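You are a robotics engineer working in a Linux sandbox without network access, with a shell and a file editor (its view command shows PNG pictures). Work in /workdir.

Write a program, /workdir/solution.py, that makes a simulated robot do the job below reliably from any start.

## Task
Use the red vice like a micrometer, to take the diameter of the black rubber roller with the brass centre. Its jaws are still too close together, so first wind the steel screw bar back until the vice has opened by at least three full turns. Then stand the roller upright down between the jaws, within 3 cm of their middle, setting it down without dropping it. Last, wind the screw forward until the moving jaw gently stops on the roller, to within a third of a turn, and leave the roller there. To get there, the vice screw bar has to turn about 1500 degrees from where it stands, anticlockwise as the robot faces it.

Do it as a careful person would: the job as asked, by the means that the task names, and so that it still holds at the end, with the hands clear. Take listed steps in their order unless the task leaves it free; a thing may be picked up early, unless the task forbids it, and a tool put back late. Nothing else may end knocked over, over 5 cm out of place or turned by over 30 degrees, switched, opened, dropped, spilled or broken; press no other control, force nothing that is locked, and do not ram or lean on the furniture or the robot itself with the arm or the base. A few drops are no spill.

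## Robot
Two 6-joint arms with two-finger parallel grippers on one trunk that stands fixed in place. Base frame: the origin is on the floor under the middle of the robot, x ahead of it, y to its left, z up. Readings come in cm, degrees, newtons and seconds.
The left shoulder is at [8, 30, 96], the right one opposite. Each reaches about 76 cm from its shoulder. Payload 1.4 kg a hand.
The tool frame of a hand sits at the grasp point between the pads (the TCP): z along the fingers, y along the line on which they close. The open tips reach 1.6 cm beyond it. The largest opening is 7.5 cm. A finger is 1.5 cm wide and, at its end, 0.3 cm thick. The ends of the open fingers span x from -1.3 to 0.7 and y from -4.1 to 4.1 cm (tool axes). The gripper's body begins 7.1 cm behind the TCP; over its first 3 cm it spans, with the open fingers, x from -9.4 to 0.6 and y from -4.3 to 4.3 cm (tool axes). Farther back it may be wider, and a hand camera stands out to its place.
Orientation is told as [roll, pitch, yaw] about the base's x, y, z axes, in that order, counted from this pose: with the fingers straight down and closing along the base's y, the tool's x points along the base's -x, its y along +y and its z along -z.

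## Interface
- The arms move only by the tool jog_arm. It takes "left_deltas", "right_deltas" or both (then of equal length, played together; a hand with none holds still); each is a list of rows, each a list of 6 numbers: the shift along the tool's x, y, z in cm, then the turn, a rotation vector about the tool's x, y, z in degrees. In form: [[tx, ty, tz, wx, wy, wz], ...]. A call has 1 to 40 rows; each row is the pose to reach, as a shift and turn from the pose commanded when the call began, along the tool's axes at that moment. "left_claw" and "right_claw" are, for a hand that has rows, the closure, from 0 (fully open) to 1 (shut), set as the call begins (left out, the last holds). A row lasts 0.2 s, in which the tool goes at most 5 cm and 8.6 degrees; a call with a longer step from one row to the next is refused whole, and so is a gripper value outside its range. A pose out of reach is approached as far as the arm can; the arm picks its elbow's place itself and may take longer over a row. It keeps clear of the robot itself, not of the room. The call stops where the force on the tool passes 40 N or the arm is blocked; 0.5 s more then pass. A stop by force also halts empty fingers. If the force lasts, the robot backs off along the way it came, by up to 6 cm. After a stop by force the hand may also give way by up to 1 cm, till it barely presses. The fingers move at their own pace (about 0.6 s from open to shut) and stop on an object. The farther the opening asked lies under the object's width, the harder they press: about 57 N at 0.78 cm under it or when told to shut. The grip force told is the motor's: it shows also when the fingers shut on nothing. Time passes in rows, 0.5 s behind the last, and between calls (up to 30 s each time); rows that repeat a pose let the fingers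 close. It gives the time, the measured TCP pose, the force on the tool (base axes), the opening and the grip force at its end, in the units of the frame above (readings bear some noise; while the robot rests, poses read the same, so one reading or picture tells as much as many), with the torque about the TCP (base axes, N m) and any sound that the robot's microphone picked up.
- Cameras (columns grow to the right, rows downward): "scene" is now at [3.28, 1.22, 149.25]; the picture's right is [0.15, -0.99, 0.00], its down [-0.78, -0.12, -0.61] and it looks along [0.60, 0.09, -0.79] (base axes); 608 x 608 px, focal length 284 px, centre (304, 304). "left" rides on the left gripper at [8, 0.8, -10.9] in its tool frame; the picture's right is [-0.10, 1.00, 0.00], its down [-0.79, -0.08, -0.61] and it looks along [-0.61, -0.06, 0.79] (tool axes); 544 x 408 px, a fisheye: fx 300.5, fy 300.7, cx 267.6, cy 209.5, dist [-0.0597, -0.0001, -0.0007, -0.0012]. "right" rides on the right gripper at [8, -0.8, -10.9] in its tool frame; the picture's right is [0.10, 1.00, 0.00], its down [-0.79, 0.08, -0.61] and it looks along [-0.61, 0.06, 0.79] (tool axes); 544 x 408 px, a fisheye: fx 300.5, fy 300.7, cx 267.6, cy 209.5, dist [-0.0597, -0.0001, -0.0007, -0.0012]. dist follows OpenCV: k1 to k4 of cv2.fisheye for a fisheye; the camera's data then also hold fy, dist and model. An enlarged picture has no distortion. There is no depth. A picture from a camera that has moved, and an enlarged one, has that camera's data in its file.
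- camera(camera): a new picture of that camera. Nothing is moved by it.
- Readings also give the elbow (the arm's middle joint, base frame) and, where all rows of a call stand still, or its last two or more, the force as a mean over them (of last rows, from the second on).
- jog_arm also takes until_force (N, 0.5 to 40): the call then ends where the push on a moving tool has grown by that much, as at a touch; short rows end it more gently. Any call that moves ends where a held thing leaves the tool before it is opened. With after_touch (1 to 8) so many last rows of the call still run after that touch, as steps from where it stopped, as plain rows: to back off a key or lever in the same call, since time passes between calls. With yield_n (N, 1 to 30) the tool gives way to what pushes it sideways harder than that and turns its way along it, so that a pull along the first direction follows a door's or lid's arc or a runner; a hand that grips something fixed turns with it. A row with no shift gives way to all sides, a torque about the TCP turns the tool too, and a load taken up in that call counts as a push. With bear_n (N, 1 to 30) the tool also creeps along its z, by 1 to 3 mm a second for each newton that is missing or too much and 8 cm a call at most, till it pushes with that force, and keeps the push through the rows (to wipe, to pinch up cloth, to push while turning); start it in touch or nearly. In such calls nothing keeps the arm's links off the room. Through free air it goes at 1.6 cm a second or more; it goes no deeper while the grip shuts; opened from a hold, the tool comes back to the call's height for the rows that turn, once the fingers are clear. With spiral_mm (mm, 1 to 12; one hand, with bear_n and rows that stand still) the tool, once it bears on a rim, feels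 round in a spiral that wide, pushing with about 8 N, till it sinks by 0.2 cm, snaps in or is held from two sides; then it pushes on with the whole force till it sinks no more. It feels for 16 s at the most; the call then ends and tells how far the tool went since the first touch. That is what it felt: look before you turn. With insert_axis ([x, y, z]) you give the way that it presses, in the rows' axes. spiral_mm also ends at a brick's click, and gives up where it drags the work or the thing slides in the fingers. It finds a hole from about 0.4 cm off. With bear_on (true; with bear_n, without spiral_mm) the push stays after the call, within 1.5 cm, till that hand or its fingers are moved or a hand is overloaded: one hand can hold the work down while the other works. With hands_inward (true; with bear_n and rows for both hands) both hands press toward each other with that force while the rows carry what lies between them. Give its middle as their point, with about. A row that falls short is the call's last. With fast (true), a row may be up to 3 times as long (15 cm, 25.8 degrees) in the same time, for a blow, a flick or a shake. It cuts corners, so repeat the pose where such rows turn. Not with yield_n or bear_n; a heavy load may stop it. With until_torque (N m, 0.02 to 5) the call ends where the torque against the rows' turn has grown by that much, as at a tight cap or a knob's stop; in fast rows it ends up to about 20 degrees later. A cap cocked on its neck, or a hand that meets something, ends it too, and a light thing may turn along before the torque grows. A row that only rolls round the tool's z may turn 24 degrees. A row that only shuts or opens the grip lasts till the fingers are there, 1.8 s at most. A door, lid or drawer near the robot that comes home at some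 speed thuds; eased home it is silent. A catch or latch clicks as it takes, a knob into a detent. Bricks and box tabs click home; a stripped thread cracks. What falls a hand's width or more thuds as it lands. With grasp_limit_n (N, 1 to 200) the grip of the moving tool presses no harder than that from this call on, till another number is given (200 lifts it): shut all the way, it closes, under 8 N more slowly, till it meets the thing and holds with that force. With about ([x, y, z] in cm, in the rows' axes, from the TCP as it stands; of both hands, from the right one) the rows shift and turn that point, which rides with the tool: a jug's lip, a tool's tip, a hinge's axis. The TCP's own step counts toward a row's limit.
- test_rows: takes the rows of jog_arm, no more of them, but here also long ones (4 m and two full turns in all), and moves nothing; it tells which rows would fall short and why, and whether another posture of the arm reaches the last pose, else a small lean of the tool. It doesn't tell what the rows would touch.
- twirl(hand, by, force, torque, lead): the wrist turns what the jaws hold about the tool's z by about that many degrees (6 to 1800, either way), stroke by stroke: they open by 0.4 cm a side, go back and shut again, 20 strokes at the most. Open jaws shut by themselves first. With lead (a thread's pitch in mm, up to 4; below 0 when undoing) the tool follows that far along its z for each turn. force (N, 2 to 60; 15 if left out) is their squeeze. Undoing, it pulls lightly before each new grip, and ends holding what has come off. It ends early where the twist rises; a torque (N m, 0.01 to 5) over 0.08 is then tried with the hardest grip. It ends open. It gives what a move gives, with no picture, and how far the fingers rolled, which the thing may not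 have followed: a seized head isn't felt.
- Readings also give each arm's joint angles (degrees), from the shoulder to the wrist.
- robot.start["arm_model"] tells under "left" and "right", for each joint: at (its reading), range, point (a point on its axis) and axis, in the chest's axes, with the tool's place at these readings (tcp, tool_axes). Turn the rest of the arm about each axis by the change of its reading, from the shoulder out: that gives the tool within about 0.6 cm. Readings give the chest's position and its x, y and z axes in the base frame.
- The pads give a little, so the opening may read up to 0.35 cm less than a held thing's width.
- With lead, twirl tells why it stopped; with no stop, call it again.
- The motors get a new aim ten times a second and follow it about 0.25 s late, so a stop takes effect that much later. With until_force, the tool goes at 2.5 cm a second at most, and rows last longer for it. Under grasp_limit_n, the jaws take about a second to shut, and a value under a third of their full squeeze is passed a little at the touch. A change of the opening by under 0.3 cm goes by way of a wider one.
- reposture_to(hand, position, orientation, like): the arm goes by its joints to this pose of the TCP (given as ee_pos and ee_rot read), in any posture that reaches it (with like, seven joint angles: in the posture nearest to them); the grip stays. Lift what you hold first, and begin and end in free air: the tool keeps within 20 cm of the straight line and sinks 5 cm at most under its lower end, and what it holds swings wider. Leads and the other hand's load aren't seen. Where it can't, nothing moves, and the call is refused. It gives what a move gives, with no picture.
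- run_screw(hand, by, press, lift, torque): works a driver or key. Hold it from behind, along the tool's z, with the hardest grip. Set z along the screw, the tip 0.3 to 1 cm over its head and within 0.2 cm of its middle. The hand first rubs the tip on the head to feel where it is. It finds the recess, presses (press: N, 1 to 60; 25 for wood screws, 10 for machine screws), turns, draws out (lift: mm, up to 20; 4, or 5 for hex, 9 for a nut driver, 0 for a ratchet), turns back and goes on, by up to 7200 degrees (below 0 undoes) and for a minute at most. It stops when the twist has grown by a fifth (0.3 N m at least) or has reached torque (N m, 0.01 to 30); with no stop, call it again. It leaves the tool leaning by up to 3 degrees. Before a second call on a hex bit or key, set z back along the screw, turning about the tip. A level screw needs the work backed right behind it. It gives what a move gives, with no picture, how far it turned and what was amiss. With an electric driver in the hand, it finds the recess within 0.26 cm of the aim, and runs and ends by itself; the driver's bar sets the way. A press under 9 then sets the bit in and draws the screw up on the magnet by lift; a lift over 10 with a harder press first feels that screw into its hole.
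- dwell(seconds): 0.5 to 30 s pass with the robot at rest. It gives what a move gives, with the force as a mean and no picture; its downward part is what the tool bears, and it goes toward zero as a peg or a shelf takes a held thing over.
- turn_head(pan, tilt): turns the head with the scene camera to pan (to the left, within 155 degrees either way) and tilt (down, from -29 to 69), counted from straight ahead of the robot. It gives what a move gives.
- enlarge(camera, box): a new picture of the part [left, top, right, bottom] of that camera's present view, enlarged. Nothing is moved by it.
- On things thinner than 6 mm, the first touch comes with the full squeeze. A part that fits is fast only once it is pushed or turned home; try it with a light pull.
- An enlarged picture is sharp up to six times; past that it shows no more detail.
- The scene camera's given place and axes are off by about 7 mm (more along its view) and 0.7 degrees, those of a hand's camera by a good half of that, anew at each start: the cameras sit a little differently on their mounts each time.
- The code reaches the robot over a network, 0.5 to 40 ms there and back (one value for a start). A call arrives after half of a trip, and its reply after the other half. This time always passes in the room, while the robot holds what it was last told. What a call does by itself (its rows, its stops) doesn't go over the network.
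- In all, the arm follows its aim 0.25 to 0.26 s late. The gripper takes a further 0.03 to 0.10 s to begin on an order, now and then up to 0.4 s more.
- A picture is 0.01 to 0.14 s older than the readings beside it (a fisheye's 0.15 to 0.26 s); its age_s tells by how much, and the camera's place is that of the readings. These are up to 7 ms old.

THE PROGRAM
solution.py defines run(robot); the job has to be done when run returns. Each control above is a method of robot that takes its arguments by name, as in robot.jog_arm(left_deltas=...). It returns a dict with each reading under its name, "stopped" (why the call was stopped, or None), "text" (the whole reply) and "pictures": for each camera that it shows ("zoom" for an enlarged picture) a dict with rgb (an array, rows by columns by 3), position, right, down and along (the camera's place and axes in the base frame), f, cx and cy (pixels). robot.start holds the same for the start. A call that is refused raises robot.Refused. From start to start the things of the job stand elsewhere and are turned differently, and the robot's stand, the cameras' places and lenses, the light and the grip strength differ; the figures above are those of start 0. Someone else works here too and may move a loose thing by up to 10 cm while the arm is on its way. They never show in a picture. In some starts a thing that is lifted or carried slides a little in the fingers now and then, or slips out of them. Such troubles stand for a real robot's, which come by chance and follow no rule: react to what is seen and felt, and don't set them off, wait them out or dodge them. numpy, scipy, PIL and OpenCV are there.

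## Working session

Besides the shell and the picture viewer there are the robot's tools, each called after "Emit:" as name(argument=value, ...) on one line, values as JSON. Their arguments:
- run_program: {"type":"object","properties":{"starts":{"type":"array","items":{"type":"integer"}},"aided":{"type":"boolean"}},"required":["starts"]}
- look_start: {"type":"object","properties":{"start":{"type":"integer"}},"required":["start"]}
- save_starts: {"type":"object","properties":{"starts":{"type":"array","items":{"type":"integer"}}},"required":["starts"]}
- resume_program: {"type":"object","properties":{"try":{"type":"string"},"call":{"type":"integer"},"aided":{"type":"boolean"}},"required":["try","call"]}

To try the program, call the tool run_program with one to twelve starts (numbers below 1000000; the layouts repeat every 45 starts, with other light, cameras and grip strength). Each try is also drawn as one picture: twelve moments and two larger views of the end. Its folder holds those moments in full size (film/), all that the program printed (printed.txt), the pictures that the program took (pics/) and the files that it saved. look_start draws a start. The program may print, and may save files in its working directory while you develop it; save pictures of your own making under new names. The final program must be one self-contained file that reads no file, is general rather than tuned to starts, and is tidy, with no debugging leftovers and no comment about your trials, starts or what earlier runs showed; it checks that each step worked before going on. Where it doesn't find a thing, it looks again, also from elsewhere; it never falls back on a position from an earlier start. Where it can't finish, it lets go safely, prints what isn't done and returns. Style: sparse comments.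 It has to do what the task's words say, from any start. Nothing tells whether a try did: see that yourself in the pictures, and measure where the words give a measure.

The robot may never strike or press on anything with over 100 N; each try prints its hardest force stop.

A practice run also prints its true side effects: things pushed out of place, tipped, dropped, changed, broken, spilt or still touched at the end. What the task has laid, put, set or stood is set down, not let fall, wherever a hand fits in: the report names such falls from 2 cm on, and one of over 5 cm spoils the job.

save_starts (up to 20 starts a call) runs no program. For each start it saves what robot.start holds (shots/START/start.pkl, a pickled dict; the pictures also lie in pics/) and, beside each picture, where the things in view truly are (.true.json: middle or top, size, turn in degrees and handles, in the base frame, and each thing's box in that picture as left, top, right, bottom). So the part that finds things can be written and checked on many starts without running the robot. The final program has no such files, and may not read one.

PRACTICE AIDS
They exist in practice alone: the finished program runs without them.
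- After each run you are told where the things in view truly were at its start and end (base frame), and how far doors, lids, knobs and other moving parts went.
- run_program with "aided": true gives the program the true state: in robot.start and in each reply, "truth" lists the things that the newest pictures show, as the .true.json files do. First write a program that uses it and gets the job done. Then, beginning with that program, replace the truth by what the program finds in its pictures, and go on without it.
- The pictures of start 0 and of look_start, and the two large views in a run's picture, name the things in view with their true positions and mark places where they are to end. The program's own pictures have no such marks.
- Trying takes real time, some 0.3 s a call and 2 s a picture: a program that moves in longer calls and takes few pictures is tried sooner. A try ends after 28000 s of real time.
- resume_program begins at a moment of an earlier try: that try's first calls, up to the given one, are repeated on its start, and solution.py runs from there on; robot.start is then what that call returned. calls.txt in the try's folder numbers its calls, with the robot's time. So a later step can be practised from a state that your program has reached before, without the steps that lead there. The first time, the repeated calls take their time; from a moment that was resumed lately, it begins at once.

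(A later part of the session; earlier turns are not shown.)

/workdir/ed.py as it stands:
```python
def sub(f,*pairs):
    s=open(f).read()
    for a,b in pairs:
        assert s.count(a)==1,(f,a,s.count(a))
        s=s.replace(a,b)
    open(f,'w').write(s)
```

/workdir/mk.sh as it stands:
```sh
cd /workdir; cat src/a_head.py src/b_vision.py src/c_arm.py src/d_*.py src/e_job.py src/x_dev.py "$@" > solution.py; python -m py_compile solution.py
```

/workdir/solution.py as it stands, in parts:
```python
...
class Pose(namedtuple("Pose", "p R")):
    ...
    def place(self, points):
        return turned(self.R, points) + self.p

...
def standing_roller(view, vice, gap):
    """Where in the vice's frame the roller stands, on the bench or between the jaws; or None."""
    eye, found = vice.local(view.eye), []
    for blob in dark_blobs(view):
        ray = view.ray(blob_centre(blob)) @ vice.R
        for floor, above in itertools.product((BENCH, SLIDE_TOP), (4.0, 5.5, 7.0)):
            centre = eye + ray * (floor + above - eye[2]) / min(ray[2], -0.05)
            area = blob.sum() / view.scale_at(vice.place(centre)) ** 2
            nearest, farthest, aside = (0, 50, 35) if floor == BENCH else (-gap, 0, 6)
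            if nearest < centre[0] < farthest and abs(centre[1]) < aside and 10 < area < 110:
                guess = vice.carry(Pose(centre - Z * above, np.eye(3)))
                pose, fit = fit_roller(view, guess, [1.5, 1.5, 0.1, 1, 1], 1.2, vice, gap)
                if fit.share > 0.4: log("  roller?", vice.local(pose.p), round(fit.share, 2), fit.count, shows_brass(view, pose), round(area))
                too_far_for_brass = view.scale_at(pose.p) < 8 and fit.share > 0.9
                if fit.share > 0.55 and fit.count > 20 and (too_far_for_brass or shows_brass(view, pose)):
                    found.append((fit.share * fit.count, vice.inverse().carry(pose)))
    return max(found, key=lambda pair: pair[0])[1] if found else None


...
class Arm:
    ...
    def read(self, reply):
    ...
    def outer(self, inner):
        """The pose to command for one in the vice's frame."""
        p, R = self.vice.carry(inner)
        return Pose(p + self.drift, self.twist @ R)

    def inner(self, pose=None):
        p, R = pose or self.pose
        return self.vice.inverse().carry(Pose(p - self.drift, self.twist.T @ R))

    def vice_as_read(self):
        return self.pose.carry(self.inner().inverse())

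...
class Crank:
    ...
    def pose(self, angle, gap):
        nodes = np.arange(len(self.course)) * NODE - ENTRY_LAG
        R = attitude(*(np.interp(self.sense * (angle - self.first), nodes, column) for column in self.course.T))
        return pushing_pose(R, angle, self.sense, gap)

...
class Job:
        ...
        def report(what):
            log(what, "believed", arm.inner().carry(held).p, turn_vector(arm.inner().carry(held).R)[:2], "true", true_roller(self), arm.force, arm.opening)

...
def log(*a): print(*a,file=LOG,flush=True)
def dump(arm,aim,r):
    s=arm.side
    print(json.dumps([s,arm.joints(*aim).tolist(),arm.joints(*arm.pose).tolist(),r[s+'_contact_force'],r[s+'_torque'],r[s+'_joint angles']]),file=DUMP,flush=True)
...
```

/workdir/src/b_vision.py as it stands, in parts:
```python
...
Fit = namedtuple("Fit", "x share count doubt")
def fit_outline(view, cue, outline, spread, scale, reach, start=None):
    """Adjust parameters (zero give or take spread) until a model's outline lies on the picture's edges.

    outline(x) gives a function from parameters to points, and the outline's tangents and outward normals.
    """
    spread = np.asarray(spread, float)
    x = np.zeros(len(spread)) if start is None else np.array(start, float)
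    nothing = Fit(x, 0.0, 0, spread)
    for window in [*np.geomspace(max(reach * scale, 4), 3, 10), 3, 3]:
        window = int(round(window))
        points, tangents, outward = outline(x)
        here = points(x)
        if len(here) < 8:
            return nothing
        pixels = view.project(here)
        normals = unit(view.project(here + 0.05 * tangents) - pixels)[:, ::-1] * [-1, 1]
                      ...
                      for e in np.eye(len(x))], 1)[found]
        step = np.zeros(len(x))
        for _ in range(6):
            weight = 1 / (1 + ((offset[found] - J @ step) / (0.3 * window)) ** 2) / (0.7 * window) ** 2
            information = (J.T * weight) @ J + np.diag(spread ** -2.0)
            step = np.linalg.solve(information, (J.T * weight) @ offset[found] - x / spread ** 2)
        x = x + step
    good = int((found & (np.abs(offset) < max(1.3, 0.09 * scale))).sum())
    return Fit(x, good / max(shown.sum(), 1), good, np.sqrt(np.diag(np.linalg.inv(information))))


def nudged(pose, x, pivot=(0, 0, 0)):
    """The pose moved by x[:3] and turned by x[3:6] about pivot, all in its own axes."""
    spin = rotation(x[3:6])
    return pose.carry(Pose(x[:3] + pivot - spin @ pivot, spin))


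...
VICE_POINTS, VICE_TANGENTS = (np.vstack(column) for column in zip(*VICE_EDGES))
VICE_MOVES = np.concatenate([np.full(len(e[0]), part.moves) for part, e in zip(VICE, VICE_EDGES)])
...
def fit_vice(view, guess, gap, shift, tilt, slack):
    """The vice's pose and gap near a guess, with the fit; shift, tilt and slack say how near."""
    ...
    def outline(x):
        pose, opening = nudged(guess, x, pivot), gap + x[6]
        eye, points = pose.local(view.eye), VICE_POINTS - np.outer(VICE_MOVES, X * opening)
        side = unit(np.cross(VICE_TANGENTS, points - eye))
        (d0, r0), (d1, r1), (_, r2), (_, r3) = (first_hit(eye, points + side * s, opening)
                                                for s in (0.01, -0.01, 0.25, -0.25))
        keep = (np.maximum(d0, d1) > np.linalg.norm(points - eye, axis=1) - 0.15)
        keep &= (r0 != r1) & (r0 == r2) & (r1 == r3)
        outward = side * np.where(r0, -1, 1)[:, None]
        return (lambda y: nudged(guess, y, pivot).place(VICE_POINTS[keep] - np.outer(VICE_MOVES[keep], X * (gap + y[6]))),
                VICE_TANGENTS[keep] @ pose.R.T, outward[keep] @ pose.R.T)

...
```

```bash
cd /workdir && cat src/e_job.py src/x_dev.py
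```

```text
# ---------------------------------------------------------------- the job

LEAST_OPENING, AIMED_OPENING = 3 * 360, 4 * 360
DIAMETER = 2 * ROLLER_RADIUS


class Job:
    def __init__(self, robot):
        self.robot = robot
        self.arms = [Arm(robot, side) for side in ("left", "right")]
        self.vice = None
        self.screw = self.first_screw = 0.0

    @property
    def gap(self):
        return gap_at(self.screw)

    def clear_hands(self):
        for arm in self.arms:
            arm.park()

    # ---- looking

    def scenes(self):
        """The head's view as it stands, then from other sides."""
        yield View(self.robot.camera(camera="scene")["pictures"]["scene"])
        for pan, tilt in ((35, 50), (-35, 50), (70, 45), (-70, 45), (0, 45)):
            self.robot.turn_head(pan=pan, tilt=tilt)
            yield View(self.robot.camera(camera="scene")["pictures"]["scene"])

    def enlarged(self, scene, pixel, half):
        half = int(np.clip(half, 25, scene.size.min() // 2 - 1))
        left, top = (int(c) for c in np.clip(np.subtract(pixel, half), 0, scene.size - 2 * half))
        box = [left, top, left + 2 * half, top + 2 * half]
        return View(self.robot.enlarge(camera="scene", box=box)["pictures"]["zoom"])

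    def find_vice(self):
        for arm in self.arms:
            arm.calibrate(self.robot.start["pictures"][arm.side])
        self.clear_hands()
        for scene in self.scenes():
            for blob in red_blobs(scene, 5):
                view = self.enlarged(scene, blob_centre(blob), 1.4 * np.sqrt(blob.sum()))
                for patch in red_blobs(view, 25)[:1]:
                    for overlap, guess, gap in match_vice(view, patch)[:4]:
                        if overlap < 0.6:
                            break
                        pose, gap, fit = fit_vice(view, guess, gap, 2.5, 5, 2)
                        log("vice", round(overlap, 2), pose.p, round(gap, 2), round(fit.share, 2), fit.count)
                        if fit.share > 0.55 and fit.count > 100 and angle_between(pose.R[:, 2], Z) < 5:
                            self.vice = Pose(pose.p, rotation(Z * bearing(pose.R[:, 0])))
                            self.screw = screw_at(gap) + wrap(bar_angle(view, pose, gap)[0] - screw_at(gap), 180)
                            self.first_screw = self.screw
                            for arm in self.arms:
                                arm.vice = self.vice
                            return
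        raise Trouble("the vice is not to be seen")

    def overviews(self, *frames):
        """Enlarged views from the head, each with the vice's pose and gap in it; frames are (middle, radius)."""
        for scene in self.scenes():
            for middle, radius in frames:
                centre = self.vice.place(middle)
                pixel = scene.project(centre)
                if scene.shows(pixel[None])[0]:
                    view = self.enlarged(scene, pixel, radius * scene.scale_at(centre))
                    pose, gap, fit = fit_vice(view, self.vice, self.gap, 1.5, 2, 0.7)
                    log("overview", pose.p, round(gap, 2), round(self.gap, 2), round(fit.share, 2), fit.count)
                    if fit.share > 0.55 and fit.count > 80:
                        yield view, pose, gap

    def read_screw(self):
        """Read the vice like a micrometer: the half turns from the gap, the rest from the bar."""
        for view, pose, gap in self.overviews(([-2, 0, 1], 17)):
            near = screw_at(gap) if abs(screw_at(gap) - self.screw) > 110 else self.screw
            angle, clarity = bar_angle(view, pose, gap)
            self.screw = near + wrap(angle - near, 180) * (clarity > 1.5)
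            log("read_screw", round(screw_at(gap)), round(self.screw), round(clarity, 1), "true", true_bar())
            return
        raise Trouble("the vice is not to be seen")

    def hand_views(self):
        """Views over the vice from each hand in turn, with the vice's pose and gap in them."""
        for arm in sorted(self.arms, key=lambda arm: np.linalg.norm(arm.base - self.vice.p)):
            yaw = bearing(X * 15 - self.vice.local(arm.base))
            lookout = arm.pulled_in(Pose(Z * (CARRY_HEIGHT + 8), attitude(yaw, 50)))
            lookout = lookout.shifted(7 * arm.inward(lookout))
            if arm.slack(arm.outer(lookout)) > 0:
                arm.travel(lookout)
                view = self.sight_from(arm, lookout, 2.0)
                pose = arm.vice_as_read()
                arm.park()
                yield view, pose, self.gap

    def find_roller(self):
        from_head = self.overviews(([9, 3, 0], 22), ([16, 3, -2], 36))
        for view, pose, gap in itertools.chain(from_head, self.hand_views()):
            roller = standing_roller(view, pose, gap)
            if roller:
                log("roller", roller.p, turn_vector(roller.R), true_roller(self))
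                return roller.p
        raise Trouble("no upright roller is to be seen")

    def sight(self, arm, view, shift, slack=0.1):
        """Correct an arm by its camera's view of the vice; False if that shows too little of it."""
        pose, gap, fit = fit_vice(view, arm.vice_as_read(), self.gap, shift, 2 * shift + 1, slack)
        good = fit.share > 0.5 and fit.count > 30
        if good:
            arm.settle_on(pose)
        log("sight", good, round(fit.share, 2), fit.count, "gap", round(gap, 2), round(self.gap, 2), arm.drift, turn_vector(arm.twist), fit.doubt[[0, 1, 2, 6]])
        return good

    def sight_from(self, arm, inner, shift, slack=0.1):
        """Look at the vice from a pose, or failing that from farther back; gives the view."""
        for back in (0, 3, 6):
            arm.go(arm.outer(inner.shifted(back * (arm.inward(inner) + Z / 2))))
            view = arm.picture()
            if self.sight(arm, view, shift + back / 4, slack):
                return view
        raise Trouble(f"the {arm.side} hand's camera does not find the vice")

    # ---- the screw

    def line_up(self, crank):
        """Bring the fingers before the place behind the bar where they go in; gives the bar's angle."""
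        for _ in range(3):
            start = crank.first + crank.sense * crank.ahead(self.screw)
            view = self.sight_from(crank.arm, crank.entry(start, self.gap, STAND_OFF), 1.0)
            angle, clarity = bar_angle(view, crank.arm.vice_as_read(), self.gap)
            error = wrap(angle - start, 180)
            log("bar error", round(error, 1), "clarity", round(clarity, 1), "screw", round(self.screw + error), "true", true_bar())
            if clarity < (1.2 if abs(error) < 20 else 2.0):
                return start
            self.screw += error
            if abs(error) < 15:
                return start + error
        raise Trouble("the screw bar is not where it is expected")

    def push(self, crank, start, way):
        """Push the bar on from start, learning what force that takes; gives its angle and whether it stopped."""
        arm, sense = crank.arm, crank.sense
        front, gone, force, limit = start - sense * ENTRY_LAG, 0.0, 0.0, 8.0
        for _ in range(40):
            gap = gap_at(self.screw + sense * gone)
            feeling = sense < 0 and gap < DIAMETER + 0.05
            if feeling:
                limit = np.percentile(crank.efforts, 90) + 1.3
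            wanted = front + sense * np.clip(way - sense * (front - start), 5, 10 if feeling else 20)
            pose, point = crank.pose(wanted, gap)
            pose, push = arm.outer(pose), self.vice.R @ bar_direction(wanted + 90 * sense)
            moved = arm.go(arm.pressing(pose, point, force * push))
            front = crank.front(arm.inner(), gap, wanted)
            softness = (arm.pressing(pose, point, push).place(point) - pose.place(point)) @ push
            force = max(force + 0.8 * sense * np.radians(wanted - front) * CRANK_RADIUS / softness, 0)
            gone = max(gone, sense * (front - start))
            if gone > 10 and not feeling:
                crank.efforts.append(force)
            at = arm.inner().place(point) + X * (gap + BAR_OUT)
            log("  want %.0f front %.0f screw %.0f true %.0f r %.1f x %.1f force %.1f limit %.1f soft %.2f F %.1f |F| %.0f tilt %.0f" % (wanted, front, self.screw + sense * gone, true_bar(), np.hypot(*at[1:]), at[0], force, limit, softness, -arm.force @ push, np.linalg.norm(arm.force), angle_between(arm.pose.R[:, 2], pose.R[:, 2])))
            if gone > way - 1 or force > limit or not moved:
                break
        self.screw += sense * gone
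        return start + sense * gone, force > limit and gone < way - 1

    def stroke(self, crank, start, way):
        """Put the fingers in behind the bar, push it on and draw them out; True if the screw stopped."""
        arm = crank.arm
        before, inside = (arm.outer(crank.entry(start, self.gap, out)) for out in (STAND_OFF, 0))
        if not arm.follow(line(arm.aim, before) + line(before, inside, 1.5)):
            arm.go(before)
            return False
        end, stopped = self.push(crank, start, way)
        loose = crank.pose(end - crank.sense * 10, self.gap)[0]
        arm.go(arm.outer(loose))
        arm.go(arm.outer(loose.shifted(-X * STAND_OFF)))
        return stopped

    def wind(self, goal):
        """Wind the screw to this angle, half a turn at a time; True if it stops before."""
        sense = 1 if goal > self.screw else -1
        crank = plan_crank(self.arms, sense, (self.gap, gap_at(goal)))
        ready, stopped = crank.entry(crank.first, self.gap, STAND_OFF + 2), False
        crank.arm.travel(ready)
        self.sight_from(crank.arm, ready, 2.0, 0.5)
        crank.arm.grip(0, grasp_limit_n=20)
        for _ in range(int(abs(goal - self.screw) / 150) + 4):
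            start, way = self.line_up(crank), sense * (goal - self.screw)
            if stopped or way < 6:
                break
            stopped = self.stroke(crank, start, min(way, 180 - sense * (start - crank.first)))
        self.clear_hands()
        self.read_screw()
        return stopped

    def open_vice(self):
        """The bar is left level, where it is least in the way of the hand that brings the roller."""
        goal = 180 * round((self.first_screw + AIMED_OPENING) / 180)
        for _ in range(2):
            if abs(goal - self.screw) > 12:
                self.wind(goal + 3 * np.sign(goal - self.screw))
        if self.screw - self.first_screw < LEAST_OPENING + 30 or abs(wrap(self.screw, 180)) > 20:
            raise Trouble("the screw does not turn far enough")

    def close_vice(self):
        if not self.wind(screw_at(DIAMETER - 0.4)):
            raise Trouble("the jaw met nothing")
        stop = self.screw
        if self.gap > DIAMETER + 0.1:
            raise Trouble("the screw stopped with the jaw short of the roller")
        # The stop can only be felt once the rubber is squeezed, so that squeeze is eased off again.
        touch = min(screw_at(DIAMETER) + 15, stop + 106)
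        if touch - self.screw > 8:
            self.wind(touch)
        if self.screw - stop > 118:
            raise Trouble("the jaw has come away from the roller")
        if not self.seated(self.find_roller()):
            raise Trouble("the roller is no longer between the jaws")

    # ---- the roller

    def seated(self, foot):
        return foot[2] > SLIDE_TOP - 1 and -self.gap < foot[0] < 0 and abs(foot[1]) < 2.2

    def watch(self, arm, foot, spread):
        """The roller's foot as the hand's camera sees it, near where it is expected."""
        view, vice = arm.picture(), arm.vice_as_read()
        pose, fit = fit_roller(view, vice.carry(Pose(foot, np.eye(3))), [spread] * 3 + [2, 2], spread, vice, self.gap)
        roller = vice.inverse().carry(pose)
        log("watch", roller.p - foot, turn_vector(roller.R), round(fit.share, 2), fit.count, fit.doubt, "hand", arm.inner().p, true_roller(self))
        if fit.share < 0.4 or fit.count < 15:
            raise Trouble("the roller is not where it stood")
        return roller.place(Z * ROLLER_HEIGHT) - Z * ROLLER_HEIGHT

    def check_grip(self, arm):
        if abs(arm.opening - DIAMETER) > 0.7:
            raise Trouble("the roller is not in the fingers")

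    def pick(self, move, foot):
        """Take hold of the roller; gives its pose in the hand."""
        arm = move.arm

        def hold(up):
            return arm.lifted(holding_pose(foot, move.pick_yaw, move.hold), up)

        clear = ROLLER_HEIGHT + 0.8 - room(np.vstack(hand_spheres(FULL_OPENING)), hold(0), [TABLE])
        arm.travel(hold(clear))
        for up, spread in ((clear, 1.5), (3.0, 0.7), (0.0, 0.5)):
            arm.close_in(hold(up))
            foot = self.watch(arm, foot, spread)
        if not arm.close_in(hold(0)):
            raise Trouble("the fingers do not get round the roller")
        held = arm.inner().inverse().carry(Pose(foot, np.eye(3)))
        arm.grip(0, grasp_limit_n=200)
        log("gripped", arm.opening, held.p, true_roller(self))
        if abs(arm.opening - DIAMETER) > 0.5:
            arm.grip(FULL_OPENING)
            raise Trouble("the fingers did not get hold of the roller")
        return Pose(held.p * [1, 0, 1], held.R)

    def in_hand(self, arm, held):
        """See how the roller now lies in the fingers, and where the hand is; gives the roller's pose in it."""
        view = arm.picture()
        self.check_grip(arm)
        for reach in (0.8, 2.0):
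            spread = reach * np.array([0.8, 0.8, 1, 6, 6])
            pose, fit = fit_roller(view, arm.pose.carry(held), spread, reach, arm.vice_as_read(), self.gap)
            new = arm.pose.inverse().carry(pose)
            log("in hand", held.inverse().carry(new).p, turn_vector(held.R.T @ new.R), round(fit.share, 2), fit.count, fit.doubt, arm.opening)
            if fit.share > 0.7 and fit.count > 12:
                held = new
                break
        view.hide(arm.pose.carry(held).place(ROLLER), 6)
        self.sight(arm, view, 0.7)
        return held

    def set_down(self, move, held):
        """Lower the roller on to its target until that bears it; False if it meets something higher up."""
        arm, planned = move.arm, attitude(move.place_yaw, move.hold[0])

        def carrying(height):
            upright = rotation(np.degrees(np.cross(planned @ held.R[:, 2], Z))) @ planned
            pose = Pose(move.target + Z * height - upright @ held.p, upright)
            return arm.pulled_in(pose, arm.inward(pose) * Y if self.seated(move.target) else None, height - 1)

        def report(what):
            log(what, "believed", arm.inner().carry(held).p, turn_vector(arm.inner().carry(held).R)[:2], "true", true_roller(self), arm.force, arm.opening)

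        over = JAW_TOP + 1.6 - move.target[2]
        arm.rise()
        arm.close_in(arm.raised(arm.inner()))
        for height, back in ((over, 7), (over, 0), (3.0, 0)):
            self.check_grip(arm)
            arm.close_in(carrying(height).shifted(back * arm.inward(carrying(height))))
            held = self.in_hand(arm, held)
            if not back:
                arm.close_in(carrying(height))
            report("carry")
        arm.close_in(carrying(1.0))
        report("low")
        aim, heights = arm.aim, []
        for down in np.arange(0.4, 3.7, 0.4):
            arm.go(aim.shifted(-Z * down))
            self.check_grip(arm)
            heights.append(arm.inner().place(held.p)[2] - move.target[2])
            report("down %.1f" % down)
            if len(heights) > 2 and heights[-3] - heights[-1] < 0.2 and heights[-1] < 0.2 + 0.25 * down:
                return True
        return False

    def move_roller(self, foot, target):
        move = plan_move(self.arms, foot, target, self.gap)
        log("move", round(move.cost), move.arm.side, move.hold, move.pick_yaw, move.place_yaw)
        if move.cost >= FORBIDDEN:
            raise Trouble("neither hand can get at the roller")
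        arm = move.arm
        lookout = arm.pulled_in(holding_pose(target + Z * 6, move.place_yaw, move.hold))
        lookout = lookout.shifted(7 * arm.inward(lookout))
        arm.travel(lookout)
        self.sight_from(arm, lookout, 2.0)
        arm.rise()
        arm.sag = Pose(np.zeros(3), np.eye(3))
        held = self.pick(move, foot)
        back = move._replace(target=foot, place_yaw=move.pick_yaw)
        any(self.set_down(attempt, held) for attempt in (move, move, back))
        arm.grip(RELEASE_OPENING)
        log("open", true_roller(self))
        self.clear_hands()

    def seat_roller(self):
        foot = self.find_roller()
        if not self.seated(foot):
            self.open_vice()
            self.move_roller(foot, np.array([-self.gap / 2, 0, SLIDE_TOP]))
            if not self.seated(self.find_roller()):
                raise Trouble("the roller does not stand in the middle of the jaws")


def run(robot):
    robot = Spy(robot)
    job = Job(robot)
    steps = [("find the vice", job.find_vice), ("wind the vice open", job.open_vice),
             ("stand the roller between the jaws", job.seat_roller), ("wind the jaw on to the roller", job.close_vice)]
    done, setbacks = 0, []
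    while done < len(steps):
        try:
            steps[done][1]()
            done += 1
        except (Trouble, robot.Refused) as trouble:
            log("TROUBLE", trouble, true_roller(job))
            job.clear_hands()
            setbacks.append(str(trouble))
            if len(setbacks) > 8 or setbacks.count(str(trouble)) > 3:
                print(f"Not done: {'; '.join(name for name, _ in steps[done:])} ({trouble}).")
                return
            # The roller's place is checked anew before the jaw is wound on again.
            done = min(done, 2)
    print(f"The roller's diameter is {job.gap:.1f} cm.")


# ---- dev
import time, json
np.set_printoptions(precision=2,suppress=True,linewidth=220)
LOG=open('log.txt','w');DUMP=open('dump.txt','w')
def log(*a): print(*a,file=LOG,flush=True)
def dump(arm,aim,r):
    s=arm.side
    print(json.dumps([s,arm.joints(*aim).tolist(),arm.joints(*arm.pose).tolist(),r[s+'_contact_force'],r[s+'_torque'],r[s+'_joint angles']]),file=DUMP,flush=True)
TRUTH={}
MAX_CALLS=1500
class Spy:
    def __init__(s,r):
        s.r=r;s.start=r.start;s.Refused=r.Refused;s.note(r.start);s.n=0;s.t0=time.time()
    def note(s,reply):
        for t in reply.get('truth',[]) or []: TRUTH[t['name']]=t
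    def __getattr__(s,n):
        f=getattr(s.r,n)
        def g(**k):
            s.n+=1
            if s.n>MAX_CALLS: raise RuntimeError('watchdog')
            reply=f(**k);s.note(reply)
            if n in('camera','enlarge'): log('PIC call',s.n,n,k.get('camera'),'t',reply.get('t'),'wall',round(time.time()-s.t0))
            if reply.get('stopped'): log('STOPPED call',s.n,n,reply['stopped'])
            for key in reply:
                if 'reach' in key or 'sound' in key or 'heard' in key: log('NOTE call',s.n,key,reply[key])
            return reply
        return g
def true_bar(): return TRUTH.get('vice screw bar',{}).get('now',np.nan)
def true_roller(job):
    t,b=TRUTH.get('bumper roller'),TRUTH.get('vice screw bar')
    if not t or not b: return None
    if 'pose' not in TRUTH:
        R=rotation(Z*bearing(-np.array(b['axis'])));TRUTH['pose']=Pose(np.array(b['pivot'])+R@[10.75+(b['now']-2880)/600,0,0],R)
    return str(TRUTH['pose'].local(np.array(t['centre'])-Z*3.9))+' tilt %s'%t['tilt']
```

```bash
cd /workdir && cat > mkfinal.py <<'EOF'
import re,ast
src=''.join(open('src/'+n+'.py').read() for n in 'a_head b_vision c_arm d_crank d_grasp e_job'.split())
src=re.sub(r'\n        def report\(what\):\n.*\n','',src)
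out=[]
for l in src.split('\n'):
    s=l.strip()
    if s.startswith(('log(','dump(','report(','robot = Spy','at = arm.inner().place(point)','if fit.share > 0.4: log(')): continue
    out.append(l)
src='\n'.join(out)
open('solution.py','w').write(src)
tree=ast.parse(src)
names=[n.id for n in ast.walk(tree) if isinstance(n,ast.Name) and isinstance(n.ctx,ast.Load)]+[n.attr for n in ast.walk(tree) if isinstance(n,ast.Attribute) and isinstance(n.ctx,ast.Load)]
defs=[n.name for n in ast.walk(tree) if isinstance(n,(ast.FunctionDef,ast.ClassDef))]+[n.id for n in ast.walk(tree) if isinstance(n,ast.Name) and isinstance(n.ctx,ast.Store)]+[n.attr for n in ast.walk(tree) if isinstance(n,ast.Attribute) and isinstance(n.ctx,ast.Store)]
print('unused',sorted(set(defs)-set(names)))
import builtins
args=[a.arg for n in ast.walk(tree) if isinstance(n,ast.arguments) for a in n.args+n.kwonlyargs+[x for x in (n.vararg,n.kwarg) if x]]
imps=[(a.asname or a.name) for n in ast.walk(tree) if isinstance(n,(ast.Import,ast.ImportFrom)) for a in n.names]
loads={n.id for n in ast.walk(tree) if isinstance(n,ast.Name) and isinstance(n.ctx,ast.Load)}
print('undefined',loads-set(defs)-set(args)-set(imps)-set(dir(builtins)),'unused imports',set(imps)-loads)
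for f in ast.walk(tree):
    if isinstance(f,ast.FunctionDef):
        st={n.id for n in ast.walk(f) if isinstance(n,ast.Name) and isinstance(n.ctx,ast.Store)}|{a.arg for a in f.args.args}
        ld={n.id for n in ast.walk(f) if isinstance(n,ast.Name) and isinstance(n.ctx,ast.Load)}
        if st-ld-{'_','self'}: print('  unused in',f.name,st-ld-{'_','self'})
print('long',[(i+1,len(l)) for i,l in enumerate(src.split('\n')) if len(l)>120], 'lines',src.count('\n'))
EOF
python mkfinal.py; grep -n "doubt\|log\|truth\|true_" solution.py; grep -n -A32 "def set_down" solution.py
```

```text
unused ['_', '__init__', 'run']
undefined {'trouble'} unused imports set()
  unused in sight {'gap'}
long [(370, 122)] lines 1247
294:Fit = namedtuple("Fit", "x share count doubt")
474:    dark = cv2.morphologyEx(dark, cv2.MORPH_OPEN, np.ones((7, 7), np.uint8))
1176:    def set_down(self, move, held):
1177-        """Lower the roller on to its target until that bears it; False if it meets something higher up."""
1178-        arm, planned = move.arm, attitude(move.place_yaw, move.hold[0])
1179-
1180-        def carrying(height):
1181-            upright = rotation(np.degrees(np.cross(planned @ held.R[:, 2], Z))) @ planned
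1182-            pose = Pose(move.target + Z * height - upright @ held.p, upright)
1183-            return arm.pulled_in(pose, arm.inward(pose) * Y if self.seated(move.target) else None, height - 1)
1184-
1185-        over = JAW_TOP + 1.6 - move.target[2]
1186-        arm.rise()
1187-        arm.close_in(arm.raised(arm.inner()))
1188-        for height, back in ((over, 7), (over, 0), (3.0, 0)):
1189-            self.check_grip(arm)
1190-            arm.close_in(carrying(height).shifted(back * arm.inward(carrying(height))))
1191-            held = self.in_hand(arm, held)
1192-            if not back:
1193-                arm.close_in(carrying(height))
1194-        arm.close_in(carrying(1.0))
1195-        aim, heights = arm.aim, []
1196-        for down in np.arange(0.4, 3.7, 0.4):
1197-            arm.go(aim.shifted(-Z * down))
1198-            self.check_grip(arm)
1199-            heights.append(arm.inner().place(held.p)[2] - move.target[2])
1200-            if len(heights) > 2 and heights[-3] - heights[-1] < 0.2 and heights[-1] < 0.2 + 0.25 * down:
1201-                return True
1202-        return False
1203-
1204-    def move_roller(self, foot, target):
1205-        move = plan_move(self.arms, foot, target, self.gap)
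1206-        if move.cost >= FORBIDDEN:
1207-            raise Trouble("neither hand can get at the roller")
1208-        arm = move.arm
```

```bash
cd /workdir && python - <<'EOF'
from ed import sub
sub('src/b_vision.py',
 ('Fit = namedtuple("Fit", "x share count doubt")','Fit = namedtuple("Fit", "x share count")'),
 ('nothing = Fit(x, 0.0, 0, spread)','nothing = Fit(x, 0.0, 0)'),
 ('return Fit(x, good / max(shown.sum(), 1), good, np.sqrt(np.diag(np.linalg.inv(information))))','return Fit(x, good / max(shown.sum(), 1), good)'),
 ('''        return (lambda y: nudged(guess, y, pivot).place(VICE_POINTS[keep] - np.outer(VICE_MOVES[keep], X * (gap + y[6]))),
                VICE_TANGENTS[keep] @ pose.R.T, outward[keep] @ pose.R.T)''',
  '''        kept, moves = VICE_POINTS[keep], VICE_MOVES[keep]
        return (lambda y: nudged(guess, y, pivot).place(kept - np.outer(moves, X * (gap + y[6]))),
                VICE_TANGENTS[keep] @ pose.R.T, outward[keep] @ pose.R.T)'''))
s=open('src/e_job.py').read()
s=s.replace(', fit.doubt[[0, 1, 2, 6]]','').replace(' fit.doubt,','')
s=s.replace('pose, gap, fit = fit_vice(view, arm.vice_as_read(), self.gap, shift, 2 * shift + 1, slack)','pose, _, fit = fit_vice(view, arm.vice_as_read(), self.gap, shift, 2 * shift + 1, slack)')
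s=s.replace('"gap", round(gap, 2), round(self.gap, 2), arm.drift','round(self.gap, 2), arm.drift')
open('src/e_job.py','w').write(s)
EOF
python mkfinal.py; python -m py_compile solution.py; grep -n "doubt" solution.py; cp solution.py final_a.py
```

```text
unused ['_', '__init__', 'run']
undefined {'trouble'} unused imports set()
long [] lines 1248
```

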